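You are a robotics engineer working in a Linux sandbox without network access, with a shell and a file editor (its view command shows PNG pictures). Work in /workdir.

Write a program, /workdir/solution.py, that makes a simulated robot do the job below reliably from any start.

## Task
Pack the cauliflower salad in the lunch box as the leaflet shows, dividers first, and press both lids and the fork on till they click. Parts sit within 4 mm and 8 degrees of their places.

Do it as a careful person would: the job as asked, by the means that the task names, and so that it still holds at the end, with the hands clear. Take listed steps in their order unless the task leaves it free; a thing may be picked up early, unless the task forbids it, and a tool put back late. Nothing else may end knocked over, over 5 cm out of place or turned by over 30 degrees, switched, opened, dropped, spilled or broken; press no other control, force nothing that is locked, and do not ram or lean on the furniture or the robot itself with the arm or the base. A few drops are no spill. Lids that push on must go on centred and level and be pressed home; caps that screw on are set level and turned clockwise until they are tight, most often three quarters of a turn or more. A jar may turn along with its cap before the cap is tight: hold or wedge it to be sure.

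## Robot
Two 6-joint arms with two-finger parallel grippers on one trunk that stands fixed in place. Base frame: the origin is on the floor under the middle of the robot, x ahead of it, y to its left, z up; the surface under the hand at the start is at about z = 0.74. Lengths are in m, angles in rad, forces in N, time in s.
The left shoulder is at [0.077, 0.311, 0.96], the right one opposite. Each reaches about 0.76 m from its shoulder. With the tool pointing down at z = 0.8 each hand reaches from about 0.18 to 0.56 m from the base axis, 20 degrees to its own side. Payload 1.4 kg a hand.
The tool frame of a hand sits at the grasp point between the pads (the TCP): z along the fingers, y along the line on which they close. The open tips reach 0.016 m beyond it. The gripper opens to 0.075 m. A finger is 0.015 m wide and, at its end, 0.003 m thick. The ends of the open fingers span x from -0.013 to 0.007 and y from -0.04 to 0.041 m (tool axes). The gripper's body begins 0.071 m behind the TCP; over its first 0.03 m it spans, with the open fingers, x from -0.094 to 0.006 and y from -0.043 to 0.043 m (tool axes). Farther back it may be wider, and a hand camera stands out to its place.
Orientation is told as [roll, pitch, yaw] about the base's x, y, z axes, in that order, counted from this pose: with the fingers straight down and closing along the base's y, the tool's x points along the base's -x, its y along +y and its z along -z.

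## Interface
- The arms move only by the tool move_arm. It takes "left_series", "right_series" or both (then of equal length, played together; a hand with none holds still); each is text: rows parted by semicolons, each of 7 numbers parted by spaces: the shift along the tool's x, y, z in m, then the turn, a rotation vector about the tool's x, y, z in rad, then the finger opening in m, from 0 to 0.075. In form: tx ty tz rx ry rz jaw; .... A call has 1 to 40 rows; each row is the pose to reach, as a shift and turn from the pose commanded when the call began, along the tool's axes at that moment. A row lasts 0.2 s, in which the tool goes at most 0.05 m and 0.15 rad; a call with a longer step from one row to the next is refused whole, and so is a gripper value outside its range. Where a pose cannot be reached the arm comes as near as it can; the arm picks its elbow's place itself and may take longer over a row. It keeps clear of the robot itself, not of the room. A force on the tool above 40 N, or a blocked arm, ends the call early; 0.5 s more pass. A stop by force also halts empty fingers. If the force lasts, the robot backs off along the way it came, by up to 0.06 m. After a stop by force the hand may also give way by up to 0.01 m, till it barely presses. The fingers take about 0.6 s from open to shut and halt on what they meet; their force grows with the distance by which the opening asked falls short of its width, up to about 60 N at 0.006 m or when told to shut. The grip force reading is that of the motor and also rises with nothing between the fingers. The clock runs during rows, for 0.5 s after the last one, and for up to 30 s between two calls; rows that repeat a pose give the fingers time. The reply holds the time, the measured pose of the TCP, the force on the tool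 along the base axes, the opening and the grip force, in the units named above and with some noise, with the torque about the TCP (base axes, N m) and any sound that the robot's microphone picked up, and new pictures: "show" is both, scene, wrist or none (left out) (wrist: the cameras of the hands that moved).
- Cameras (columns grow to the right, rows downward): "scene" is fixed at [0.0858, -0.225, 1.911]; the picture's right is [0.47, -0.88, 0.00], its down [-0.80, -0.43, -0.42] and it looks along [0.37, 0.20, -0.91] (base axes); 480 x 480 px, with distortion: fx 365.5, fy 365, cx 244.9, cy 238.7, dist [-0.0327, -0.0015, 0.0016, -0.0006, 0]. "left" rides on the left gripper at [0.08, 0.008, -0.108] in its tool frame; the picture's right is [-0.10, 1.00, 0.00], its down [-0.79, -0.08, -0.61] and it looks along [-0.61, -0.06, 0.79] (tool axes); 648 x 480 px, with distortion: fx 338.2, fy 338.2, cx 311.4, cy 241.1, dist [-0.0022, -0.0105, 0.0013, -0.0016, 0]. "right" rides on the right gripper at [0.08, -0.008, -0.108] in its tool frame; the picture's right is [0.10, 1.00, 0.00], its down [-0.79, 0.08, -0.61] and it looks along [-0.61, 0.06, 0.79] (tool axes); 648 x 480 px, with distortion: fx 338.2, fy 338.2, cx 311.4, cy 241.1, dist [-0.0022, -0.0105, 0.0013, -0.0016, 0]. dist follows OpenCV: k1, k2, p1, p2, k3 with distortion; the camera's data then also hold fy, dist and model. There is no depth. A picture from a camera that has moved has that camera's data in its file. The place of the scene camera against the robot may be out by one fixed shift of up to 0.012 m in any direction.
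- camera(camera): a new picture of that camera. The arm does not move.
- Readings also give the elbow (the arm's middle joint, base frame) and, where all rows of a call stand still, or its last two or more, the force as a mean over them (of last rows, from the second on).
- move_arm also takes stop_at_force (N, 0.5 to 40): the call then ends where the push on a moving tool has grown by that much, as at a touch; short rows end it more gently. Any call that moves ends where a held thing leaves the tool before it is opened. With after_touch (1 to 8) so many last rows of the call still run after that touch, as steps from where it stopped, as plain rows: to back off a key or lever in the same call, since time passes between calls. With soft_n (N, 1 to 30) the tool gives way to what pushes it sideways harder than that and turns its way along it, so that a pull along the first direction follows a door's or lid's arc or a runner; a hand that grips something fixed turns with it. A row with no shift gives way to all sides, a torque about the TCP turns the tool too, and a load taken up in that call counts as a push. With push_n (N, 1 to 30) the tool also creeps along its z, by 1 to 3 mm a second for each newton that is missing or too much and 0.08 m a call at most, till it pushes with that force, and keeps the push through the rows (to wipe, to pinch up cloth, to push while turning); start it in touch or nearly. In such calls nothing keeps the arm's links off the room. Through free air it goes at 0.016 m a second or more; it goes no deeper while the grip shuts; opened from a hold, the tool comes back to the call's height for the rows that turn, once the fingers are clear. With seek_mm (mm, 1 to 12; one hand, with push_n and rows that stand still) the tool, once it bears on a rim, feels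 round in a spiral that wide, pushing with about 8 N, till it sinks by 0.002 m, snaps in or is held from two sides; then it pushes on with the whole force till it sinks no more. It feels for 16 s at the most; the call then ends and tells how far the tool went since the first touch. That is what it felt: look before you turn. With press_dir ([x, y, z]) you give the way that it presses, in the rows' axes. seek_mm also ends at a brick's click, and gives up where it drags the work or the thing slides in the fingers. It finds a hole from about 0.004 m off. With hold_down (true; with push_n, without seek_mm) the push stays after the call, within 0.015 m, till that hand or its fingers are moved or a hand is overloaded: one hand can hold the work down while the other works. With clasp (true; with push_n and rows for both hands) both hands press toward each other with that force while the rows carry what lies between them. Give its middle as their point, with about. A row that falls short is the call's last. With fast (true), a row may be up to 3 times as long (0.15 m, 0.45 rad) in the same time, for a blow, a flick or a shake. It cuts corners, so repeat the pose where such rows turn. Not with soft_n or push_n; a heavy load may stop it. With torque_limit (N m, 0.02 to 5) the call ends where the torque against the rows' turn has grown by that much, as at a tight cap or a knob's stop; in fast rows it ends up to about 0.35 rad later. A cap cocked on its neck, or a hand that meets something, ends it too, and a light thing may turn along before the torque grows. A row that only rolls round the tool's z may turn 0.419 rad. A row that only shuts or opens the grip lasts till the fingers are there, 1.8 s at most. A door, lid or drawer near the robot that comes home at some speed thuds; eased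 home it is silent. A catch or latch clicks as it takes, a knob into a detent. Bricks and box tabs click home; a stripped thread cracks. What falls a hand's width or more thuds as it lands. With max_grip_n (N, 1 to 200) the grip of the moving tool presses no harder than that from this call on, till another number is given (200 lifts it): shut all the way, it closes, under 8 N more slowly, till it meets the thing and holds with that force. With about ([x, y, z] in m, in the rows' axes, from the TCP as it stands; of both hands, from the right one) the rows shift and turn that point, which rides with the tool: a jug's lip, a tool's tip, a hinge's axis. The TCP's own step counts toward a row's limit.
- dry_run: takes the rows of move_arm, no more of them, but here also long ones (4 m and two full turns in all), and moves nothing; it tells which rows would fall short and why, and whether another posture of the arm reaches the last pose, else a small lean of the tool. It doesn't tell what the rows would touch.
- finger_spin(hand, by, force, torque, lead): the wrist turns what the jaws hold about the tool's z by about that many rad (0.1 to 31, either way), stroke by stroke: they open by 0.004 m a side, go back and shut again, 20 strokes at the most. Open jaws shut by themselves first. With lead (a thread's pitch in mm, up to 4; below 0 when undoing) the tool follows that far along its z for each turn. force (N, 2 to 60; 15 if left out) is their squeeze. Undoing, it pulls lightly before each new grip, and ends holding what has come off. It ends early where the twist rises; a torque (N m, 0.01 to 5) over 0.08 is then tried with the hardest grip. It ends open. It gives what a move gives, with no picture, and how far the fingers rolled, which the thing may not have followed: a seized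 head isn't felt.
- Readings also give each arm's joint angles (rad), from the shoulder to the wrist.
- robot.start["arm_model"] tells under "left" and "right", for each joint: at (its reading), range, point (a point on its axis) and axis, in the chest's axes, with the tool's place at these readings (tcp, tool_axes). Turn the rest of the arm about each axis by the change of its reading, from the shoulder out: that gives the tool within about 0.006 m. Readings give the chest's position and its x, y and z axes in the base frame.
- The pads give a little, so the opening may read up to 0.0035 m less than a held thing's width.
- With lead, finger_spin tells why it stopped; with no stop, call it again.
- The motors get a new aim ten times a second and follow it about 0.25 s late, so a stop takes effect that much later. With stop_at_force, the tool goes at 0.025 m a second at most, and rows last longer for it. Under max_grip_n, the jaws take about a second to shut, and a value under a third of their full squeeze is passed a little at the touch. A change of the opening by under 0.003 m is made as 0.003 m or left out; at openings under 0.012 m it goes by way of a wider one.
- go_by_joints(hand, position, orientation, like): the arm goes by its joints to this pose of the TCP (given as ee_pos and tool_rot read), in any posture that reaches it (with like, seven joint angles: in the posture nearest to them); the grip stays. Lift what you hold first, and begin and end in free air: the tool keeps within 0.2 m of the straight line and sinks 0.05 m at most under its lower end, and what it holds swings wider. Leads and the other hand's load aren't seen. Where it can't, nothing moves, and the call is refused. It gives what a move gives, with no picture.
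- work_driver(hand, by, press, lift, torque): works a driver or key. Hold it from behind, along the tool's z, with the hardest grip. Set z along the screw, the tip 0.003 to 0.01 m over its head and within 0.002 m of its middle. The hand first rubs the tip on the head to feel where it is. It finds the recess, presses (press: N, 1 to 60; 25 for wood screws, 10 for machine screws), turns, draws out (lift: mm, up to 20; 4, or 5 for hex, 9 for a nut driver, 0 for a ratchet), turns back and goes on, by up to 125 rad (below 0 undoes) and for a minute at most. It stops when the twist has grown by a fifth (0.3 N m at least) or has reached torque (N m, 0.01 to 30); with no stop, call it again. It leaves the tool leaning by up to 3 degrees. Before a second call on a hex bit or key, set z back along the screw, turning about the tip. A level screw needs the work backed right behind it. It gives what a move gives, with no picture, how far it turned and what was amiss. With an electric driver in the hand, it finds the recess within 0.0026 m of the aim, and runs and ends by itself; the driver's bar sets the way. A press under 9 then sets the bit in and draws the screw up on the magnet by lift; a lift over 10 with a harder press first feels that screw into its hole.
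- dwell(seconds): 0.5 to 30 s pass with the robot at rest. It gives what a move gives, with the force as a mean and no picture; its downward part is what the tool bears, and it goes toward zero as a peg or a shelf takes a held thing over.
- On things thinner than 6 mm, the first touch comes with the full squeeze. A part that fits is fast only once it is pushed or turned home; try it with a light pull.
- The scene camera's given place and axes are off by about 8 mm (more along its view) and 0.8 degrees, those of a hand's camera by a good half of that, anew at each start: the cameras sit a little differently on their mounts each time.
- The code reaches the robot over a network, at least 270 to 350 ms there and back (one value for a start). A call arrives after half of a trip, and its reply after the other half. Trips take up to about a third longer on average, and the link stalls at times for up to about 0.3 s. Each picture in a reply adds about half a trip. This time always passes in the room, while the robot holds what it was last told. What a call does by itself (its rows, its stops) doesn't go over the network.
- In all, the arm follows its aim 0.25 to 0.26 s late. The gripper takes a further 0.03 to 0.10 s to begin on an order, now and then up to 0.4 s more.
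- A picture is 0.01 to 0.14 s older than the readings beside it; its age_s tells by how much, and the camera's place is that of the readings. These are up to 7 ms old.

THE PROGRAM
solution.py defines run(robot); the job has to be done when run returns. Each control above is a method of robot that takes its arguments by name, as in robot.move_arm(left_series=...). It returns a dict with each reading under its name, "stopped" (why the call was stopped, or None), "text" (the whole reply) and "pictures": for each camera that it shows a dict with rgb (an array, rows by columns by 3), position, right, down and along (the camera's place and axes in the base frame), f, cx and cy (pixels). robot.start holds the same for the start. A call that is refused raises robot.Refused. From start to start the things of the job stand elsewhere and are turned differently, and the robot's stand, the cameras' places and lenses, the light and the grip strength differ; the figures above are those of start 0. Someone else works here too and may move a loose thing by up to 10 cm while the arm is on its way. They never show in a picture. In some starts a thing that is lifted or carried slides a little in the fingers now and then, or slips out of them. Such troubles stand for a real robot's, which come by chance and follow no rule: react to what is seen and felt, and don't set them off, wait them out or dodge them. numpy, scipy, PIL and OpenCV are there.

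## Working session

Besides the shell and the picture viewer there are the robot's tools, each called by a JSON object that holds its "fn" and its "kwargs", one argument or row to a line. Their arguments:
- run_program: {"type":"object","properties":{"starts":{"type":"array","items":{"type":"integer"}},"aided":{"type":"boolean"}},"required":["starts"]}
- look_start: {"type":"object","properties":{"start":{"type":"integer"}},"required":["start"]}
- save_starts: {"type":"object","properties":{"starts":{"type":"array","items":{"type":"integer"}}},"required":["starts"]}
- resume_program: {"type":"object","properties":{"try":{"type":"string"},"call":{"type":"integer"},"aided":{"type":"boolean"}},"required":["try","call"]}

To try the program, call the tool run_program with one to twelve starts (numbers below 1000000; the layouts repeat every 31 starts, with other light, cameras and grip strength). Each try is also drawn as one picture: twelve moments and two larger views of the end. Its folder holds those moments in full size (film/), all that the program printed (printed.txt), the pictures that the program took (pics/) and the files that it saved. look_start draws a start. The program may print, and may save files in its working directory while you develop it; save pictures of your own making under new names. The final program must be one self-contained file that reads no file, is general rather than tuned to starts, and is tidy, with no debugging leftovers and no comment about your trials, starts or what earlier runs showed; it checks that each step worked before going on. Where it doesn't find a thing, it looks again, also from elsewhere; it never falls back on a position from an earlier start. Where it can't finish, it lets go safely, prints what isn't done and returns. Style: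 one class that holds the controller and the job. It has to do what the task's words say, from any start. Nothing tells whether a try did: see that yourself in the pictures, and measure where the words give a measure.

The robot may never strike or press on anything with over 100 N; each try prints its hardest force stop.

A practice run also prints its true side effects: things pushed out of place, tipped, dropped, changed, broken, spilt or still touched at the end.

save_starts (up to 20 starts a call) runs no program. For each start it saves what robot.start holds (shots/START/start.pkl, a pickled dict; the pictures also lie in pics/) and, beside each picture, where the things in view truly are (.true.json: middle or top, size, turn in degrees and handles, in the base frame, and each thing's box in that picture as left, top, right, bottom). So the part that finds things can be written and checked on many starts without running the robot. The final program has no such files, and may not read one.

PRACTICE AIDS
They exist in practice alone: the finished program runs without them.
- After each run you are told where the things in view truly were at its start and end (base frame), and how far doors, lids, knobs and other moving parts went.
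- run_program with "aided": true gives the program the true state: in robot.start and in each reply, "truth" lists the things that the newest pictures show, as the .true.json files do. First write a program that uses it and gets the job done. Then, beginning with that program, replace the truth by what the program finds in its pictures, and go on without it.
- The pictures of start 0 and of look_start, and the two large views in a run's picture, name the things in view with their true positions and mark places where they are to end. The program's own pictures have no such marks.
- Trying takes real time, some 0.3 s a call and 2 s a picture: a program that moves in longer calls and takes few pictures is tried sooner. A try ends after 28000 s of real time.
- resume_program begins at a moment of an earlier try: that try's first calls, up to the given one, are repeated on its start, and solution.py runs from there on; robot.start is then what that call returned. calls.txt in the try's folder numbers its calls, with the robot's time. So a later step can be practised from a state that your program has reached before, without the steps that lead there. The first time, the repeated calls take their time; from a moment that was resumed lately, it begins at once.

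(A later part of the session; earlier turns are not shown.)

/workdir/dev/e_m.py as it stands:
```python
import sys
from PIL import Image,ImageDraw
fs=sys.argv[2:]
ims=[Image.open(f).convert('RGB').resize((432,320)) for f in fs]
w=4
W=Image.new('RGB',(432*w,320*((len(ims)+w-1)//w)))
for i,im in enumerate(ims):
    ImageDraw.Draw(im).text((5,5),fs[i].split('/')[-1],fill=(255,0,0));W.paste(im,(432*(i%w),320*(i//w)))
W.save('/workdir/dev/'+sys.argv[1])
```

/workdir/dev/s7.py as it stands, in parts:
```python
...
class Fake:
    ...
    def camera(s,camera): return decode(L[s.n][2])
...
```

View /workdir/dev/a.png

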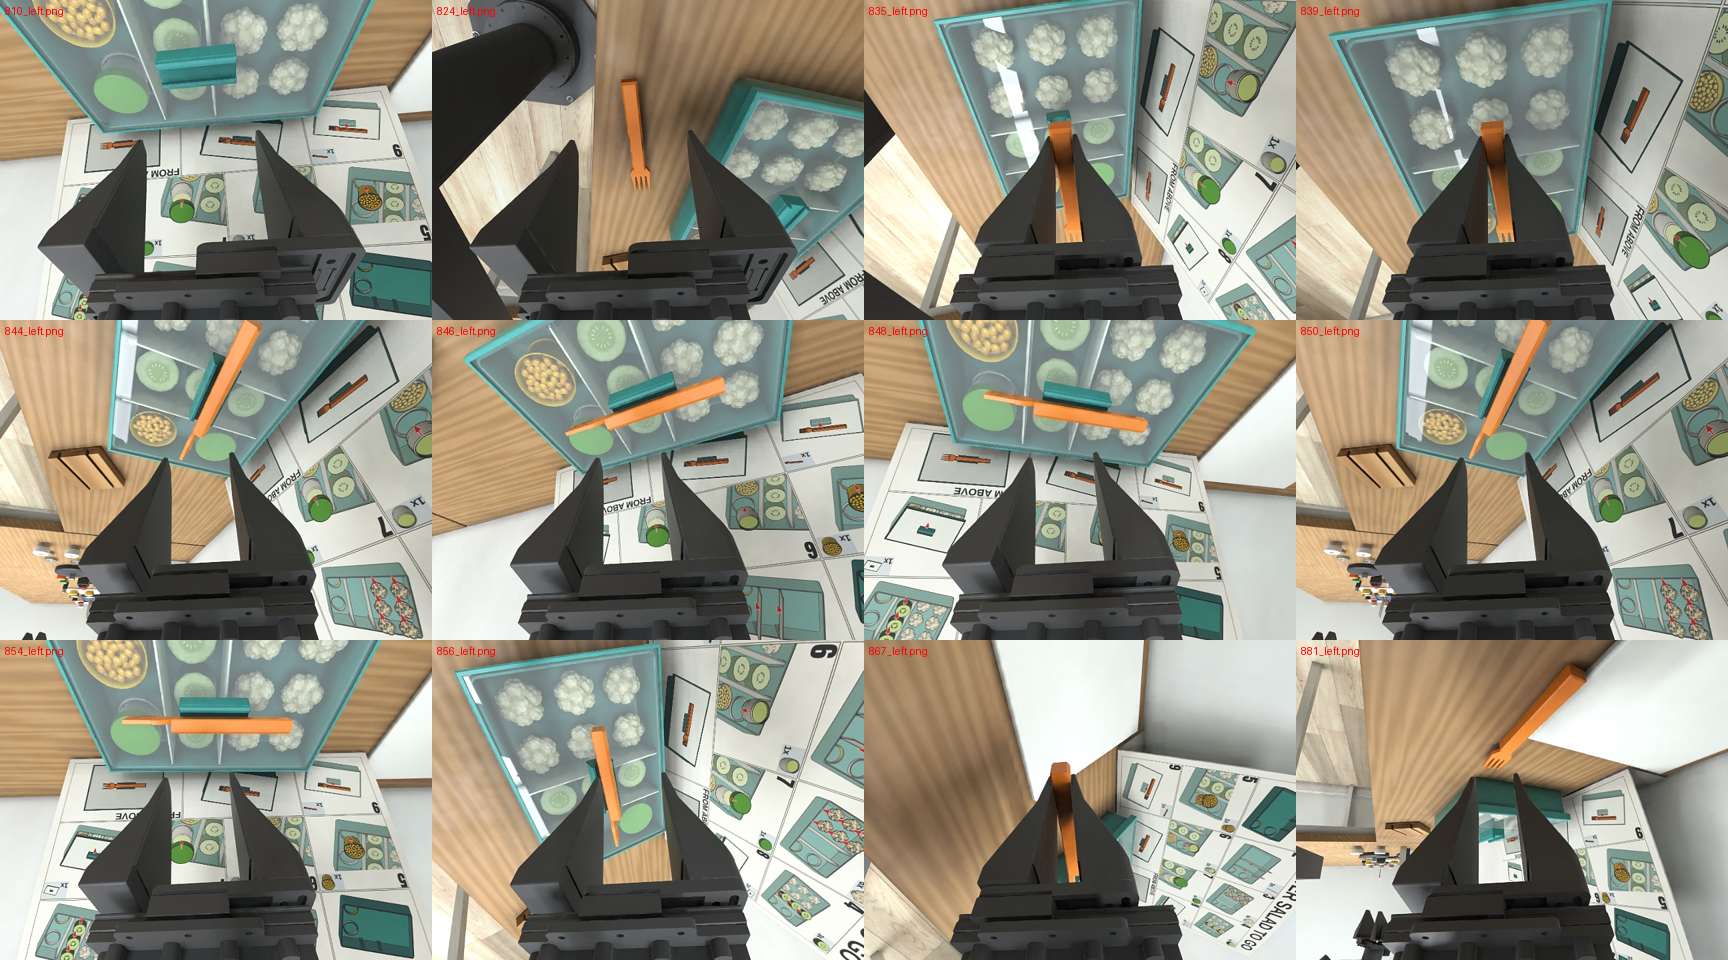

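View /workdir/dev/b.png

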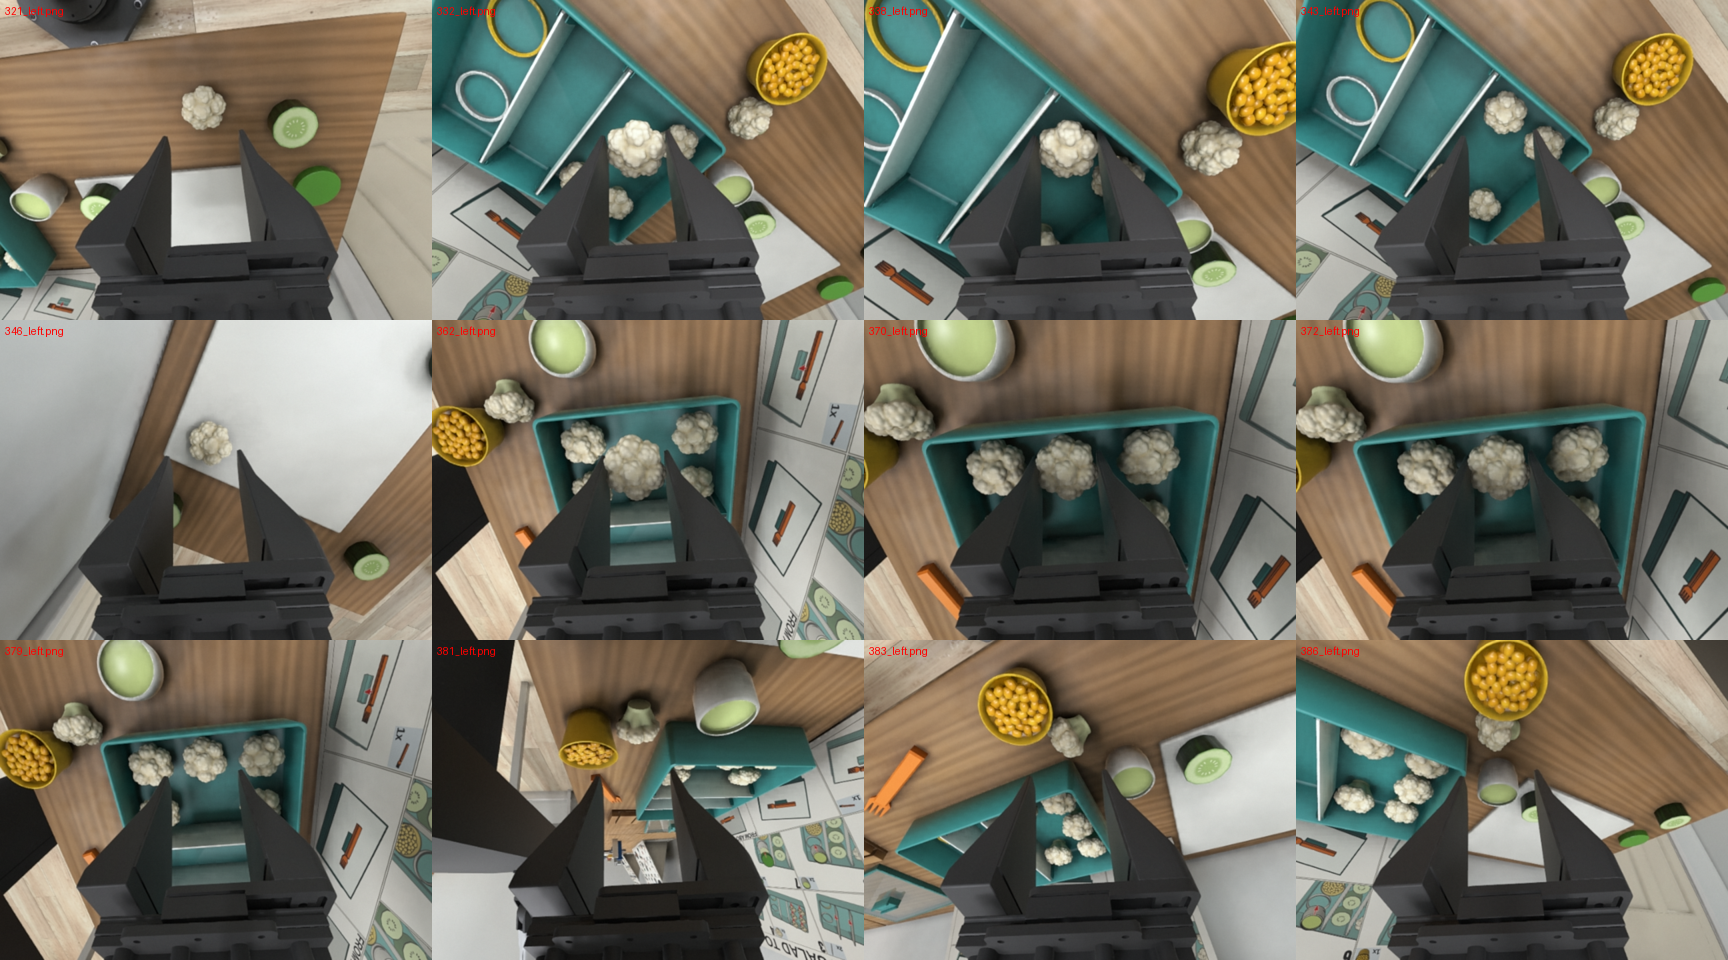

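```bash
cd /workdir; python dev/e_m.py a.png runs/070_start369/pics/{883,885,887,889,891,893,928,930,932,934,936,948}_left.png; sed -n '760,893p' runs/070_start369/calls.txt | awk '{printf "%s:%s:%s ",$1,$2,substr($4,1,3)}'
```

```text
760:1862.0:mov 761:1863.4:mov 762:1867.0:mov 763:1873.7:mov 764:1874.0:cam 765:1877.9:mov 766:1880.3:mov 767:1882.7:mov 768:1884.8:mov 769:1887.1:mov 770:1889.0:mov 771:1892.2:mov 772:1895.8:mov 773:1899.8:mov 774:1900.2:cam 775:1902.8:mov 776:1905.3:mov 777:1907.8:mov 778:1908.2:cam 779:1910.5:mov 780:1912.2:mov 781:1915.9:mov 782:1919.2:mov 783:1919.5:cam 784:1923.6:mov 785:1923.9:cam 786:1927.2:mov 787:1927.5:cam 788:1935.3:mov 789:1935.6:cam 790:1939.7:mov 791:1940.0:cam 792:1942.7:mov 793:1943.0:cam 794:1954.0:mov 795:1954.4:cam 796:1956.0:mov 797:1958.5:mov 798:1961.3:mov 799:1963.6:mov 800:1965.2:mov 801:1967.2:mov 802:1969.3:mov 803:1972.5:mov 804:1976.2:mov 805:1981.1:mov 806:1981.4:cam 807:1984.3:mov 808:1987.9:mov 809:1991.8:mov 810:1993.4:mov 811:1995.0:mov 812:1996.7:mov 813:1998.2:mov 814:2000.6:mov 815:2002.4:mov 816:2004.1:mov 817:2007.7:mov 818:2012.9:mov 819:2013.2:cam 820:2018.2:mov 821:2018.5:cam 822:2023.4:mov 823:2023.7:cam 824:2040.2:mov 825:2040.7:cam 826:2045.5:mov 827:2045.9:cam 828:2050.1:mov 829:2050.5:cam 830:2060.6:mov 831:2061.0:cam 832:2066.1:mov 833:2066.4:cam 834:2070.7:mov 835:2071.1:cam 836:2080.5:mov 837:2080.9:cam 838:2085.9:mov 839:2086.3:cam 840:2090.6:mov 841:2091.0:cam 842:2100.9:mov 843:2101.2:cam 844:2106.3:mov 845:2106.7:cam 846:2111.0:mov 847:2111.4:cam 848:2121.5:mov 849:2121.9:cam 850:2126.9:mov 851:2127.2:cam 852:2131.5:mov 853:2131.8:cam 854:2141.6:mov 855:2141.9:cam 856:2147.0:mov 857:2147.3:cam 858:2151.6:mov 859:2151.9:cam 860:2161.9:mov 861:2162.3:cam 862:2167.3:mov 863:2167.7:cam 864:2172.0:mov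 865:2172.4:cam 866:2181.7:mov 867:2182.1:cam 868:2186.9:mov 869:2187.3:cam 870:2191.5:mov 871:2191.8:cam 872:2201.5:mov 873:2201.8:cam 874:2203.8:mov 875:2206.2:mov 876:2209.1:mov 877:2211.2:mov 878:2212.8:mov 879:2215.0:mov 880:2216.8:mov 881:2218.6:mov 882:2222.3:mov 883:2229.6:mov 884:2229.9:cam 885:2232.6:mov 886:2235.0:mov 887:2237.3:mov 888:2238.7:mov 889:2240.4:mov 890:2241.9:mov 891:2243.5:mov 892:2247.2:mov 893:2251.2:mov 
```

View /workdir/dev/a.png

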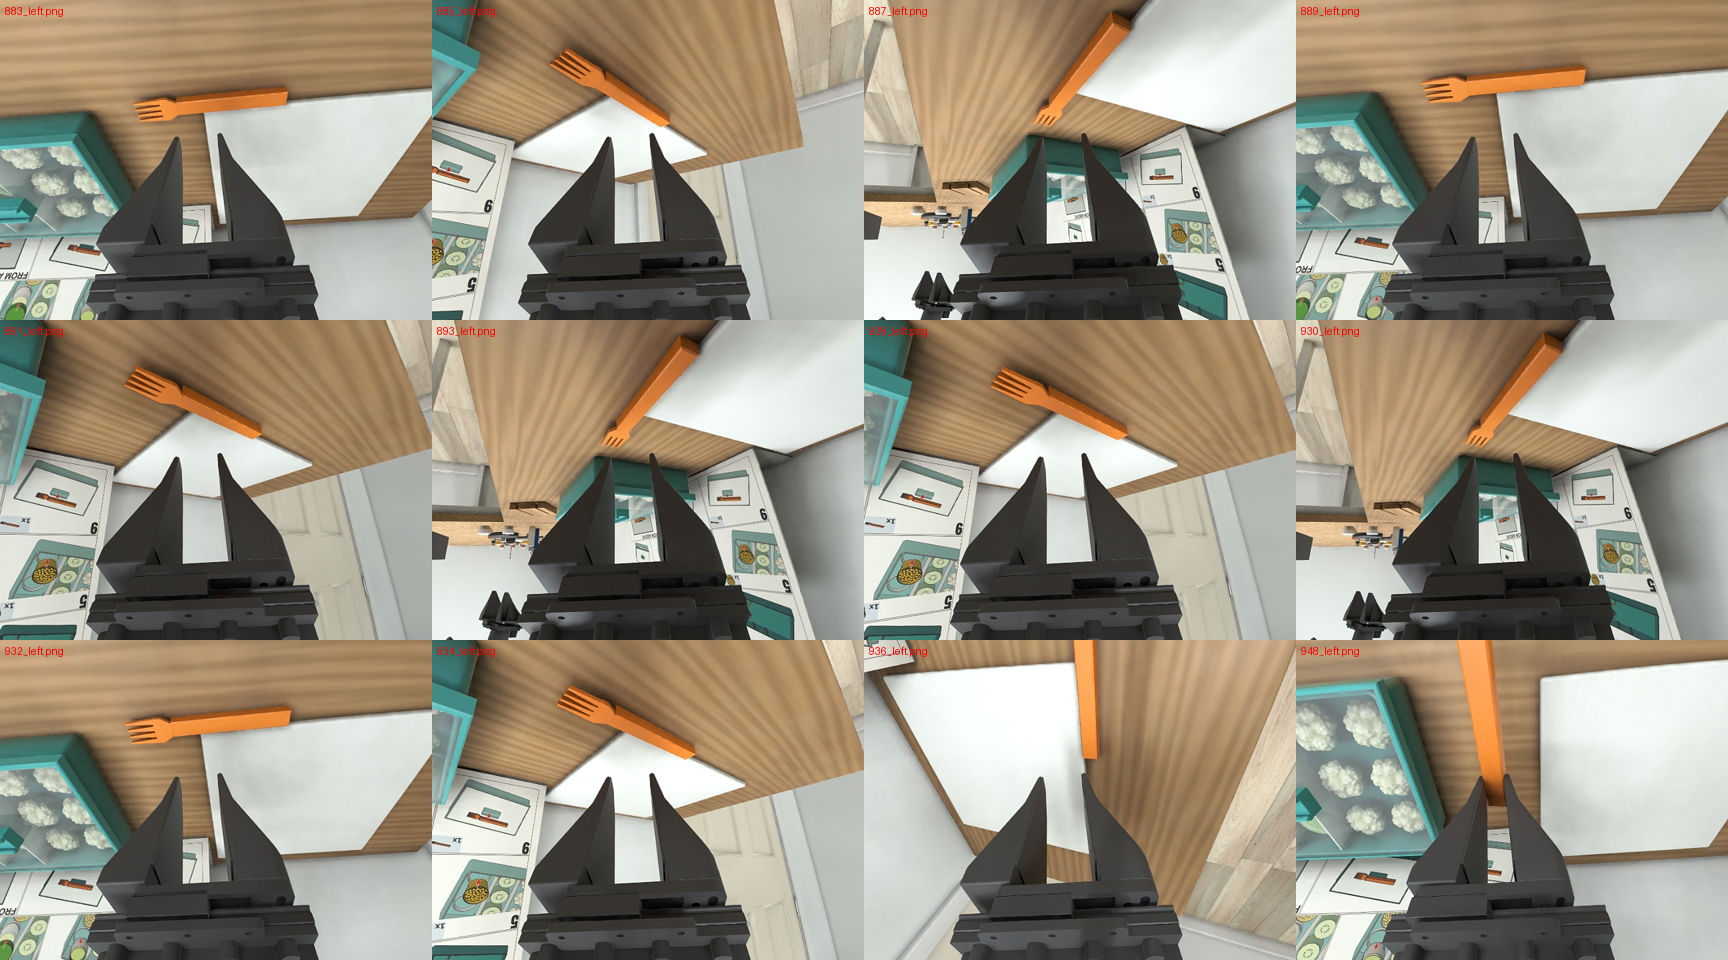

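```bash
cd /workdir; cat > solution.py <<'E'
def run(robot):
    r=robot.camera(camera='left')
    print({k:v for k,v in robot.start.items() if k.startswith('left')})
    print(robot.start['text'][-300:])
    for t in r['truth']:
        if t['name'] in ('picnic fork','lunch box lid'): print(t)
E
sed -n 195,240p dev/src/c_things.py; sed -n 60,125p dev/src/c_things.py
```

```text
    [cylinder(0.045, 0.037)], [(*FAR_RING, BOX_FLOOR)],
    face=face("pale green", 0.035, 0.028),
    inside=[spot(lathe((12, 35)), "pale green", 0.05, 0.3), spot(lathe((22, 25)), "pot")],
    width=0.045, squeeze=6, holds=holds(0.033, leans=LEANS[2:]), spills=True)
POT_LID = kind(
    "dressing pot lid",
    [part(lathe((25.8, 0.3), (25.8, 11), (24.8, 12)), "green", weight=0.3)],
    [cylinder(0.052, 0.012)], [(*FAR_RING, 0.032)],
    face=face("green", 0.012, 0.04), inside=[spot(lathe((8, 12), (20, 12)), "green")],
    width=0.052, squeeze=8, holds=holds(0.0135, leans=np.arange(-0.39, 1.35, 0.13), sides=rolled(0.012, 0, np.pi)),
    table_slack=slack(0.026, pitches=(0, 0.2, -0.2, 0.4, -0.4, 1.15, -1.15), drops=(0, 0.025, 0.035, 0.045)),
    slips=grid([0], (-0.2, -0.4, 0.4)),     # with its wall in shadow it looks as if it had swung by 0.2
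    descent=(0.013, 0), press=(0.0, (0, 0, 0.012)),
    nudges=np.array([(0, 0), (2.5, 0), (-2.5, 0), (0, 2.5), (0, -2.5), (0, 0)]) / 1000)
BOX_LID = kind(
    "lunch box lid",
    [part(prism(([-85, 85], 122, [0.3, 11.5])), "teal", 0.005, weight=0.5),
     part(prism(([-12.5, 12.5], 30, [13, 26.5]), ([-11, 11], 30, [29])), "teal", weight=0.3)],
    [solid(np.eye(4), (0.17, 0.244, 0.012)), LID_CLIP], [(0, 0, 0.041)], screens=LID_FRAME + [LID_CLIP],
    face=face("teal", 0.022, 0.018, 0.05), inside=[spot(grid([-0.008, 0, 0.008], [-0.02, 0, 0.02], [0.025]), "teal")],
    width=0.06, squeeze=30, holds=holds(0.026), turns=(0, np.pi), rest=0.001, press=(OPEN, (0, 0, 0.012)))
FORK = kind(
    "fork",
    [part(prism(([-70.5, 29.5], 7, [0, 11.7])), "orange", weight=0.3, behind=[FORK_HEAD]),
     part(prism(([29.5], 7, [0, 2.5]), ([41], 11.5, [0, 2.5]), ([70.5], 10.5, [0, 2])),
          "orange", weight=0.3, behind=[FORK_HANDLE])],
    [FORK_HANDLE, FORK_HEAD], [(0, -0.0057, 0.065, -np.pi / 2)],
    face=face("orange", 0.006, 0.13, 0.01), inside=[spot(prism((range(-65, 30, 6), 2, [8])), "orange")],
    falls=np.vstack([level(0, 0, 0, turn) @ rolled(0.0117, 0.45, -0.45, np.pi / 2, -np.pi / 2, np.pi)
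                     for turn in (0, np.pi)]),
    width=0.014, squeeze=20, turns=(0,),
    holds=holds(0.0135, headings=(0, np.pi), offsets=(-0.055,), sides=rolled(0.0117, *ROUND[::6])),
    slacks=[either(slack(0.007, rolls=(0, -0.07, 0.07, -0.14, 0.14, -0.21, 0.21)), slack(0.007, (-0.3, 0.3)), 3.5)],
    table_slack=either(slack(0.007, rolls=(0, 0.5, -0.5, 0.68, -0.68, np.pi), drops=(0, 0.004, 0.008, 0.012)),
                       slack((0.07, 0.007, 0), rolls=(0, 0.5, -0.5), pitches=(1.3,), drops=(0.006,))),
    rest=0.001, descent=(0.01, 0), nudges=np.zeros((4, 2)), press=(0.0, (-0.006, 0, 0.012)))

SHUT_BOX = [Record(**{**vars(piece), "corners": apply(BOX_LID.places[0], piece.corners)}) for piece in BOX_LID.parts]
STEPS = (DIVIDER, FLORET, CUCUMBER, CORN_CUP, POT, POT_LID, BOX_LID, FORK)


def middle_of(thing):
    return apply(thing.pose, UP[None] * thing.kind.height / 2)[0]


def has_fallen(thing):
BOARD_FACE = face("white", 0.008, 0.21, 0.21)
TABLE_LOW, TABLE_HIGH = np.array([-0.256, -0.9]), np.array([0.142, 0.224])
LEAFLET = solid(frame(about(1, 0.17), (0.054, -0.338, 0)) @ shift(x=0.05), (0.1, 0.428, 0.305))
WALL = solid(shift(0.201, 0, -0.1), (0.1, 3.0, 1.5))
ROBOT_BODY = [solid(shift(0.045, 0, 0.77), (0.26, 0.86, 0.092)), solid(shift(0.01, 0, 0.86), (0.2, 0.76, 1.0))]

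PAD = np.array([-0.0015, 0.0, 0.008])       # where the fingers bear on a thing, in the tool frame
LEANS = np.arange(-0.39, 0.92, 0.13)
ROUND = np.arange(24) * np.pi / 12


def rolled(height, *angles):
    """Poses of a thing of this height that is rolled about its middle."""
    return shift(z=height / 2) @ frame(about(0, np.array(angles, float))) @ shift(z=-height / 2)


def toppled(tilt, height, middle):
    """Poses of a round thing that has fallen over; a point on its axis, at middle, then lies at this height."""
    return frame(about(2, ROUND[::3]) @ about(1, tilt), height * UP) @ shift(z=-middle)


def holds(height, headings=(0.0,), leans=LEANS, rolls=(0.0,), offsets=(0.0,), sides=rolled(0, 0)):
    """Ways to grip a thing from these sides, as poses of the tool in the thing's frame, and their cost.
    Fingers that lean far aim a little short and low."""
    along, heading, lean, roll = grid(offsets, headings, leans, rolls).T
    rot = attitude(heading, lean, roll)
    aim = np.c_[along - 0.004 * ramp(lean, 0.65, 0.9), 0 * along, height - 0.009 * ramp(lean, 1.15, 1.55)]
    return Record(poses=(sides[:, None] @ frame(rot, aim - rot @ PAD)).reshape(-1, 4, 4),
                  cost=np.tile(np.abs(roll) + 20 * np.abs(along - offsets[0]), len(sides)))


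def slack(radius, rolls=(0.0,), pitches=(0.0,), drops=(0.0,)):
    """Poses from which a flat-bottomed thing comes down on its place when it is let go, and their cost."""
    roll, pitch, drop = grid(rolls, pitches, drops).T
    edge = frame(pos=radius * unit(np.c_[pitch, -roll, 0 * roll]))
    tilt = frame(about(1, pitch) @ about(0, roll))
    return Record(poses=frame(pos=np.outer(drop, UP)) @ edge @ tilt @ inverse(edge),
                  cost=4 * np.hypot(roll, pitch) + 10 * (np.hypot(roll, pitch) > 1) + 90 * drop)


def either(first, second, surcharge=0.0):
    return Record(poses=np.vstack([first.poses, second.poses]), cost=np.r_[first.cost, second.cost + surcharge])


NO_SLACK = slack(0)
# Poses of the shut fingers for a push, from the top of a thing.
PUSHES = holds(-0.003, np.radians(range(0, 360, 5)), np.arange(-0.39, 0.92, 0.04)).poses


def kind(name, parts, bodies, places, **more):
    """What the program knows of one kind of thing.

    parts, held_parts: its outline, standing and in the fingers
    bodies, screens: the solids that keep the hand off, and that hide what is behind it
    places: x, y, z and yaw in the box's frame
    free: whether it stands at its place with nothing to guide or hold it
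    spills: whether it has to be kept level
    face, inside: its first sign in the pictures, and points with the colour that they show
    decoys: solids, from the board, in which other things look like it
    turns: the yaws at which it looks the same
    falls: the poses in which it may lie when it has fallen over
    width, squeeze, holds, fallen_holds: how it is gripped
    slips: how far it may have slid and swung between the fingers
    shoves: how far the fingers may move it as they take it in the box
    slacks, table_slack: how it may be let go at each place, and on the table
    rest: how far above its place it is let go
```

{"fn": "resume_program", "kwargs": {
  "try": "070_start369",
  "call": 779,
  "aided": true
}}

```text
start 369: the program ran to its end; ended at 1911 s after 1 calls; force stops 0; side effects: lunch fork is still touched; picture: runs/071_start369/film.png
truly, at the start (base frame, m): lunch box middle [0.502, 0.064, 0.765], turned -92.0 degrees; divider middle [0.357, -0.181, 0.767], turned -63.0 degrees; divider middle [0.396, -0.161, 0.767], turned -63.0 degrees; raw floret middle [0.472, 0.483, 0.765], turned -90.0 degrees; raw floret middle [0.62, 0.583, 0.757], turned 63.0 degrees; raw floret middle [0.624, 0.483, 0.765], turned 4.0 degrees; raw floret middle [0.386, 0.239, 0.757], turned 33.0 degrees; raw floret middle [0.548, 0.407, 0.765], turned 98.0 degrees; raw floret middle [0.511, 0.238, 0.757], turned -38.0 degrees; cucumber chunk middle [0.447, 0.562, 0.752], turned 12.0 degrees; cucumber chunk middle [0.473, 0.348, 0.76], turned -42.0 degrees; cucumber chunk middle [0.673, 0.351, 0.757], turned 107.0 degrees; sweet corn cup middle [0.378, 0.309, 0.759], turned -89.0 degrees; dressing pot middle [0.349,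 0.433, 0.758], turned 177.0 degrees; dressing pot lid middle [0.337, 0.572, 0.746], turned -11.0 degrees; lunch box lid middle [0.568, -0.333, 0.754], turned -76.0 degrees
truly, at the end (base frame, m): lunch box middle [0.501, 0.061, 0.765], turned -92.0 degrees; divider middle [0.5, 0.015, 0.766], turned -2.0 degrees; divider middle [0.502, 0.071, 0.766], turned -2.0 degrees; raw floret middle [0.45, 0.102, 0.761], turned -152.0 degrees; raw floret middle [0.501, 0.1, 0.761], turned -72.0 degrees; raw floret middle [0.504, 0.15, 0.761], turned -89.0 degrees; raw floret middle [0.554, 0.098, 0.761], turned -59.0 degrees; raw floret middle [0.453, 0.152, 0.761], turned -98.0 degrees; raw floret middle [0.555, 0.149, 0.761], turned -129.0 degrees; cucumber chunk middle [0.5, 0.044, 0.756], turned -35.0 degrees; cucumber chunk middle [0.549, 0.042, 0.756], turned 123.0 degrees; cucumber chunk middle [0.452, 0.043, 0.756], turned -178.0 degrees; sweet corn cup middle [0.459, -0.019, 0.763], turned 165.0 degrees; dressing pot lid middle [0.538, -0.022, 0.778], turned 14.0 degrees; lunch box lid middle [0.501, 0.061, 0.797], turned -92.0 degrees; picnic fork middle [0.498, 0.055, 0.818], turned -92.0 degrees
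{'left_ee_pos': [0.5015, 0.1183, 0.8246], 'left_tool_rot': [0.08, 0.014, -1.611], 'left_ft_force': [0.4, -0.4, 2.9], 'left_mean force': [0.6, -0.34, 2.5], 'left_wrist_torque': [0.0, 0.11, -0.06], 'left_gripper_width': 0.0134, 'left_grip_force': 16.9, 'left_joint angles': [0.49, 0.932, 0.0, 1.096, 1.049, 1.618, -1.124], 'left_elbow': [0.2652, 0.1912, 1.1179], "left joints allow a turn about the tool's z of": [0.873, -3.316]}
8
right_grip_force: 0.1
right_joint angles: [-0.539, 0.087, 0.0, 1.733, 1.129, 1.578, -0.03]
right_elbow: [0.0971, -0.322, 1.2231]
left joints allow a turn about the tool's z of: [0.873, -3.316]
chest position: [0.0001, -0.0001, 0.9599]
chest axes: [[1.0, 0.0, 0.0], [0.0, 1.0, 0.0], [0.0, 0.0, 1.0]]
{'name': 'lunch box lid', 'centre': [0.501, 0.061, 0.797], 'size': [0.244, 0.17, 0.029], 'yaw': -92.0, 'tilt': 0, 'foot_top_z': [0.782, 0.811]}
```

```bash
cd /workdir; cp dev/final_v3b.py solution.py; sed -n 126,194p dev/src/c_things.py; sed -n 238,275p dev/src/c_things.py; grep -n "def " dev/src/d_ctrl.py; cat dev/s202.py dev/s203.py | head -70
```

```text
    descent: the heights above that through which it sinks, from the one at which it is lined up
    nudges: the shifts with which it is offered, one for each try
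    press: the opening and the point at which it is pressed home
    """
    outer = np.vstack([piece.corners for piece in parts])
    edges = outer[::3]
    if len(outer) <= 60:
        edges = np.vstack([np.linspace(a, b, 6) for a in outer[::2] for b in outer[1::3]])
    usual = dict(held_parts=parts, screens=bodies, free=False, spills=False, turns=ROUND, falls=(), fallen_holds=None,
                 shoves=(0.0,), slacks=[NO_SLACK] * len(places), table_slack=NO_SLACK, rest=0.0, descent=(0.012, 0),
                 nudges=np.zeros((2, 2)), press=None, slips=(), decoys=[LEAFLET])
    return Record(name=name, parts=parts, bodies=bodies, places=[level(*place) for place in places], edges=edges,
                  height=outer[:, 2].max(), **{**usual, **more})


FORK_HANDLE, FORK_HEAD = solid(shift(x=-0.0205), (0.1, 0.014, 0.012)), solid(shift(x=0.051), (0.04, 0.022, 0.003))
LID_CLIP = solid(shift(z=0.012), (0.025, 0.06, 0.017))
LID_FRAME = [solid(shift(x=s * 0.082), (0.014, 0.252, 0.012)) for s in (1, -1)] + \
            [solid(shift(y=s * 0.119), (0.178, 0.014, 0.012)) for s in (1, -1)]
RACK = solid(shift(z=-0.005), (0.09, 0.05, 0.018))

DIVIDER = kind(
    "divider",
    [part(PLATE, "white", 0.004, above=0.016, weight=0.4)],
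    [PLATE_BODY], [(0, y, BOX_FLOOR) for y in SLOTS],
    held_parts=[part(PLATE, "white", 0.004, weight=0.4)] +
               [part(prism(([x], 0.8, [z])), "white", 0.0008, behind=[PLATE_BODY])
                for x, z in grid((-77.5, 77.5), (2, 42))],
    face=face("white", 0.042, 0.14, 0.004), inside=[spot(prism((range(-70, 71, 10), 0, [25, 35])), "white")],
    decoys=[LEAFLET, solid(np.eye(4), (0.26, 0.26, 0.1))], turns=(0, np.pi),
    width=0.003, squeeze=60, holds=holds(0.032, offsets=(-0.014, -0.028, -0.042)), slips=grid((0.0025, -0.0025), [0]),
    descent=(0.057, 0.015, 0), nudges=np.array([(0, 0), (-1, -0.7), (-1, 0.7)]) / 1000)
FLORET = kind(
    "floret",
    [part(lathe((16.8, 17), (18.8, 19.3), (19.5, 23), (18.4, 26.2), (11, 32), (7, 33.3)),
          "cream", weight=0.15, rough=0.001)],
    [cylinder(0.04, 0.028)], [(x, y, BOX_FLOOR) for x in (0.051, -0.051, 0) for y in (0.08925, 0.03925)],
    face=face("cream", 0.024, 0.028),
    inside=[spot(lathe((6, 24), (12, 22)), "cream"),
            spot(lathe((7, 2), (8, 6)), "stalk", -0.4, 0.6, behind=[cylinder(0.038, 0.011, foot=0.015)])],
    width=0.04, squeeze=5,
    holds=either(holds(0.022, rolls=(0, -0.1, 0.1, -0.2, 0.2, -0.45, 0.45)),
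                 holds(0.024, leans=(0.845, 0.88), rolls=(0.33, -0.33), offsets=(-0.002,)), 1.0),
    fallen_holds=holds(0.022, (np.pi / 2,), (0.0,), (0, -0.2, 0.2, -0.45, 0.45),
                       sides=rolled(0.044, *np.linspace(-2, 2, 31))),
    slacks=[either(slack(0.01, drops=(0, 0.005)), slack(0.01, (0.14, -0.14), drops=(0, 0.004)), 5.0)] * 6,
    shoves=(0, 0.002, 0.004, 0.006, 0.009), table_slack=slack(0.01, rolls=(0, 1.1, -1.1)),
    free=True, rest=0.0015, falls=toppled(1.13, 0.0195, 0.02))
CUCUMBER = kind(
    "cucumber chunk",
    [part(lathe((20.3, 24)), "pale green", weight=0.25),
     part(lathe((20.3, 0.5), (20.3, 24)), "cucumber", 0.004, weight=0.15)],
    [cylinder(0.041, 0.024)], [(x, -0.0172, BOX_FLOOR) for x in (0.051, -0.051, 0)],
    face=face("cucumber", 0.024, 0.028),
    inside=[spot(lathe((5, 24), (14, 24)), "pale green", 0.05, 0.3, behind=[cylinder(0.042, 0.026)]),
            spot(lathe((20, 8), (20, 16)), "dark green", 0.05, 0.3, behind=[cylinder(0.042, 0.024)])],
    width=0.041, squeeze=6, holds=holds(0.022, leans=np.arange(-0.39, 1.6, 0.065)),
    slacks=[slack(0.02, rolls, drops=(0, 0.006, 0.012, 0.018)) for rolls in [(0, -0.1, 0.1, -0.19, 0.19)] * 2 + [(0,)]],
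    table_slack=slack(0.02, pitches=(0, 0.2, 0.4, 0.6, 0.8)),
    free=True, rest=0.0015, falls=toppled(np.pi / 2, 0.0205, 0.0144))
CORN_CUP = kind(
    "corn cup",
    [part(lathe((19.4, 0.5), (26.8, 37.5), (26.3, 38.5)), "yellow", weight=0.25)],
    [cylinder(0.053, 0.038)], [(*NEAR_RING, BOX_FLOOR)],
    face=face("yellow", 0.034, 0.04), inside=[spot(lathe((8, 34), (18, 34)), "yellow")],
    width=0.053, squeeze=6, holds=holds(0.037, leans=LEANS[2:]), spills=True)
POT = kind(
    "dressing pot",
    [part(lathe((20, 0.5), (22.4, 20), (22.4, 36.5)), "pot", above=0.012, weight=0.25)],


def has_fallen(thing):
    return tilt_of(thing.pose) > 0.5


def top_of(thing):
    """The point over the middle of a thing's outline, at its greatest height."""
    points = apply(thing.pose, thing.kind.edges)
    return np.r_[points[:, :2].mean(0), points[:, 2].max()]

5:    def __init__(self, robot):
22:    def new_arm(side, reply):
30:    def other(self, arm):
34:    def tool(arm):
38:    def joints(arm, tools):
43:    def reach(self, arm, tools):
49:    def play(self, arm, aims, jaws, **options):
72:    def hold_still(self, arm):
86:    def take_in(self, arm, reply):
100:    def follow(self, arm, goals, **options):
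118:    def drive(self, arm, path, **options):
121:    def fine_step(self, arm, goal, lever):
136:    def creep(self, arm, goal, lever=0.07, free=True, **options):
150:    def swing(self, arm, rise):
155:    def held_up(self, arm, goal):
159:    def settle(self, arm, goal, lever=0.07, free=True):
166:    def set_jaw(self, arm, jaw, **options):
171:    def solids(self, skip, shape):
175:    def obstacles(self, skip=None):
179:    def screens(self, skip=None):
183:    def clearance(arm, tools, points, blocks, most=0.05):
193:    def bulk(arm):
198:    def stretch(self, arm, start, end):
209:    def route(self, arm, goal, margin):
234:    def travel(self, arm, goal, margin=0.015):
245:    def park(self, arm):
258:    def above(arm, tool, height, plumb=False):
265:    def rise(self, arm, height=HOVER, plumb=False):
278:    def look(self, arm):
295:    def camera_pose(arm, errors, q):
298:    def viewpoints(self, arm, target, ranges, margin, rolls=(0.0,), depression=0.33):
310:    def look_at(self, arm, target, far, lean, turn, margin=0.02):
323:    def find_box(self, view):
337:    def fit_box(view, guess):
342:    def add_sighting(self, view, found):
359:    def solve_errors(self):
365:        def misfits(x):
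391:    def calibrate(self, arm, count=12):
416:    def locate_box(self):
from s135 import *
import time,glob,sys
np.set_printoptions(linewidth=200,precision=3,suppress=True)
def error_sets(n):
    out=[]
    for d in sorted(glob.glob('../runs/0[56]*_start*'))[::-1]:
        cks=sorted(glob.glob(d+'/ck*.pkl'),key=lambda f:int(f.split('ck')[-1][:-4]))
        if cks:
            c=pickle.load(open(cks[0],'rb'));e=[a.errors for a in c['arms']]
            if len(e[0])==20 and not any(np.abs(e[0]-o[0]).max()<.01 for o in out): out.append(e)
        if len(out)==n: break
    return out
def places(s):
    row=[]
    for kind in STEPS[1:]:
        t=s.of_kind(kind)[0]
        for i in range(len(kind.places)):
            seat=s.box@kind.places[i]
            row.append(min((s.cheapest(arm,t,seat,kind.holds.poses,kind.slacks[i])[0]+kind.holds.cost).min() for arm in s.arms))
    return row
if __name__=='__main__':
    E=error_sets(30);pickle.dump(E,open('errsets.pkl','wb'));print(len(E))
    s=load_ck('065_start30',159);s.say=lambda *a:0;b=s.box
    for dx,dy in ((0,0),(-.01,0),(-.02,0),(-.03,0),(-.04,0),(-.02,.03),(-.02,-.03),(0,.04)):
        s.move_box(shift(dx,dy)@b);t0=time.time()
        for e in E[:4]:
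            s.left.errors,s.right.errors=e
            print(dx,dy,' '.join('%4.1f'%c for c in places(s)))
    print(time.time()-t0)
from s202 import *
from multiprocessing import Pool
E=pickle.load(open('errsets.pkl','rb'))
def layouts():
    out={}
    for d in sorted(glob.glob('../runs/0[2-9]*_start*'))[::-1]:
        k=int(d.split('start')[-1])%31
        ns=sorted(int(f.split('ck')[-1][:-4]) for f in glob.glob(d+'/ck*.pkl'))
        if ns and k not in out and ns[0]<110: out[k]=(d.split('/')[-1],ns[0])
    return out
def fresh(run,n):
    s=load_ck(run,n);s.say=lambda *a:0;s.shunned=[];s.room=ROBOT_BODY+carried(s.board,[BOARD,LEAFLET,WALL])
    for i,t in enumerate(s.of_kind(DIVIDER)): t.start=t.pose;t.pose=s.seat(DIVIDER,i);t.place=i
    return s
def job(item):
    k,(run,n)=item;s=fresh(run,n);rows=[];takes=[]
    if any(s.missing(q) for q in STEPS): return '%d incomplete'%k
    for e in E:
        s.left.errors,s.right.errors=e;rows.append(places(s))
        takes.append([min((s.cheapest(a,t,t.pose,w.poses)[0]+w.cost).min() for a in s.arms) for t in s.things if t.kind is not DIVIDER for w in [s.grips(t)]])
    rows=np.array(rows);takes=np.array(takes);names=[t.kind.name[:6] for t in s.things if t.kind is not DIVIDER]
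    return '%2d %s max %s inf %d | takes %s'%(k,s.box[:2,3].round(2),' '.join('%4.1f'%c for c in rows.max(0)),np.isinf(rows).any(1).sum(),[(n,round(float(np.median(c)),1),int(np.isinf(c).sum())) for n,c in zip(names,takes.T) if c.max()>4])
if __name__=='__main__':
    L=layouts();print(sorted(set(range(31))-set(L)))
    with Pool(2) as p:
        for r in p.imap(job,[(k,L[k]) for k in map(int,sys.argv[1:])]): print(r,flush=True)
```

```bash
cd /workdir/dev; cp -r src src_bak24; sed -n 168,197p src/d_ctrl.py; grep -n "def cylinder" -A8 src/*.py; grep -n "def solid\b\|def solid(" -A5 src/*.py; grep -n "def nearest" -A14 src/*.py; grep -n "def carried" -A5 src/*.py;  grep -n "def thickened" -A14 src/*.py; grep -n "def ring" -A5 src/*.py; sed -n 150,175p devrun.py
```

```text
    # ------------------------------------------------------------------------------ keeping clear

    def solids(self, skip, shape):
        return [block for thing in self.things if thing is not skip
                for block in carried(thing.pose, getattr(thing.kind, shape))]

    def obstacles(self, skip=None):
        box = [] if self.box is None else carried(self.box, BOX_WALLS + BOX_RIBS)
        return self.room + box + self.solids(skip, "bodies")

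    def screens(self, skip=None):
        return self.room + carried(self.box, BOX_WALLS + BOX_RIBS + BOX_SOCKETS) + self.solids(skip, "screens")

    @staticmethod
    def clearance(arm, tools, points, blocks, most=0.05):
        """For each tool pose the least distance of the wrist and of these points of the hand from
        the table and the solids. What is far from the fingers is less surely placed."""
        motor = wrist_motor(arm.side, tools)
        world = np.concatenate([apply(tools, points), motor], -2)
        doubt = np.r_[0.004 * ramp(-points[:, 2], 0.03, 0.06), np.full(motor.shape[-2], 0.007)]
        least = np.minimum(world[..., 2] - TABLE, nearest(world, blocks, most + 0.007))
        return np.minimum((least - doubt).min(-1), most)

    @staticmethod
    def bulk(arm):
        """Points on the hand and its load, in the tool frame."""
        points = hand_points(max(arm.width, 0.02))
        return np.vstack([points, apply(inverse(arm.grip), arm.held.kind.edges)]) if arm.held else points

src/c_things.py:27:def cylinder(diameter, height, foot=0.0):
src/c_things.py-28-    return solid(shift(z=foot), (diameter, diameter, height), diameter / 2)
src/c_things.py-29-
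src/c_things.py-30-
src/c_things.py-31-def face(name, height, x, y=None):
src/c_things.py-32-    """The patch of colour by which a thing is first found: a disc, or a strip if it has two sizes."""
src/c_things.py-33-    return Record(colour=name, height=height, size=(x, y or x), corner=0.0 if y else x / 2)
src/c_things.py-34-
src/c_things.py-35-
src/a_base.py:131:def solid(pose, size, corner=0.0):
src/a_base.py-132-    """An obstacle on this pose: a block, or an upright cylinder if the corners have a radius."""
src/a_base.py-133-    half = np.array(size) / 2
src/a_base.py-134-    return Record(pose=pose @ shift(z=half[2]), half=half, corner=corner)
src/a_base.py-135-
src/a_base.py-136-
src/a_base.py:161:def nearest(points, blocks, most):
src/a_base.py-162-    """The distance of points from the nearest of the solids, as far as it is less than most."""
src/a_base.py-163-    least = np.full(points.shape[:-1], float(most))
src/a_base.py-164-    low, high = points.reshape(-1, 3).min(0, initial=9), points.reshape(-1, 3).max(0, initial=-9)
src/a_base.py-165-    for block in blocks:
src/a_base.py-166-        middle, extent = block.pose[:3, 3], np.abs(block.pose[:3, :3]) @ block.half + most
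src/a_base.py-167-        if (middle + extent > low).all() and (middle - extent < high).all():
src/a_base.py-168-            near = np.abs(points[..., 2] - middle[2]) < extent[2]
src/a_base.py-169-            near &= np.abs(points[..., 1] - middle[1]) < extent[1]
src/a_base.py-170-            near &= np.abs(points[..., 0] - middle[0]) < extent[0]
src/a_base.py-171-            least[near] = np.minimum(least[near], distance(points[near], block))
src/a_base.py-172-    return least
src/a_base.py-173-
src/a_base.py-174-
src/a_base.py-175-def blocked(eye, points, block):
src/a_base.py:137:def carried(pose, blocks):
src/a_base.py-138-    """Solids that are given in the frame of a pose, in the base frame."""
src/a_base.py-139-    return [Record(pose=pose @ block.pose, half=block.half, corner=block.corner) for block in blocks]
src/a_base.py-140-
src/a_base.py-141-
src/a_base.py-142-def thickened(blocks, point):
src/a_base.py:142:def thickened(blocks, point):
src/a_base.py-143-    """The solids with each thin wall made thick on the side away from a point, so that a finger
src/a_base.py-144-    there cannot seem to reach through it."""
src/a_base.py-145-    grown = []
src/a_base.py-146-    for block in blocks:
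src/a_base.py-147-        more = 0.007 * (block.half < 0.002) * (1, 1, 0)
src/a_base.py-148-        away = np.sign((block.pose[:3, 3] - point) @ block.pose[:3, :3])
src/a_base.py-149-        grown.append(Record(pose=block.pose @ frame(pos=more * away), half=block.half + more, corner=block.corner))
src/a_base.py-150-    return grown
src/a_base.py-151-
src/a_base.py-152-
src/a_base.py-153-def distance(points, block):
src/a_base.py-154-    """Signed distance of points from a solid."""
src/a_base.py-155-    gap = np.abs((points - block.pose[:3, 3]) @ block.pose[:3, :3]) - block.half
src/a_base.py-156-    x, y, z = gap[..., 0] + block.corner, gap[..., 1] + block.corner, gap[..., 2]
src/c_things.py:5:def ring(radius, z, x=0.0, y=0.0):
src/c_things.py-6-    around = np.linspace(0, 2 * np.pi, 40, endpoint=False)
src/c_things.py-7-    return np.c_[x + radius * np.cos(around), y + radius * np.sin(around), z + 0 * around]
src/c_things.py-8-
src/c_things.py-9-
src/c_things.py-10-def rounded(size, corner, z, inset=0.0):
    import contextlib,re,collections
    with open('dev.txt','w') as f, contextlib.redirect_stdout(f): whole(robot,p)
    rows=open('dev.txt').read().split('\n');c=collections.Counter()
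    for r in rows:
        for k in('PUT FAILED','PICK FAILED','HELD UP','NO PLAN','STRAIGHTEN','SLIDE','SURVEY','out of reach','left the tool','passed its limit','blocked','thud','STUDY'):
            c[k]+=k in r
    print({k:v for k,v in c.items() if v},*rows[-4:-1],sep='\n')
def _pull(s,way):
    s.say('PULL',mm(way));r=Packer.pull_box(s,way);s.say('  pulled',mm(r),s.box[:2,3].round(4),dg(yaw_of(s.box)),getattr(s,'tbox',{}).get('centre'));return r
Dev.pull_box=_pull
```

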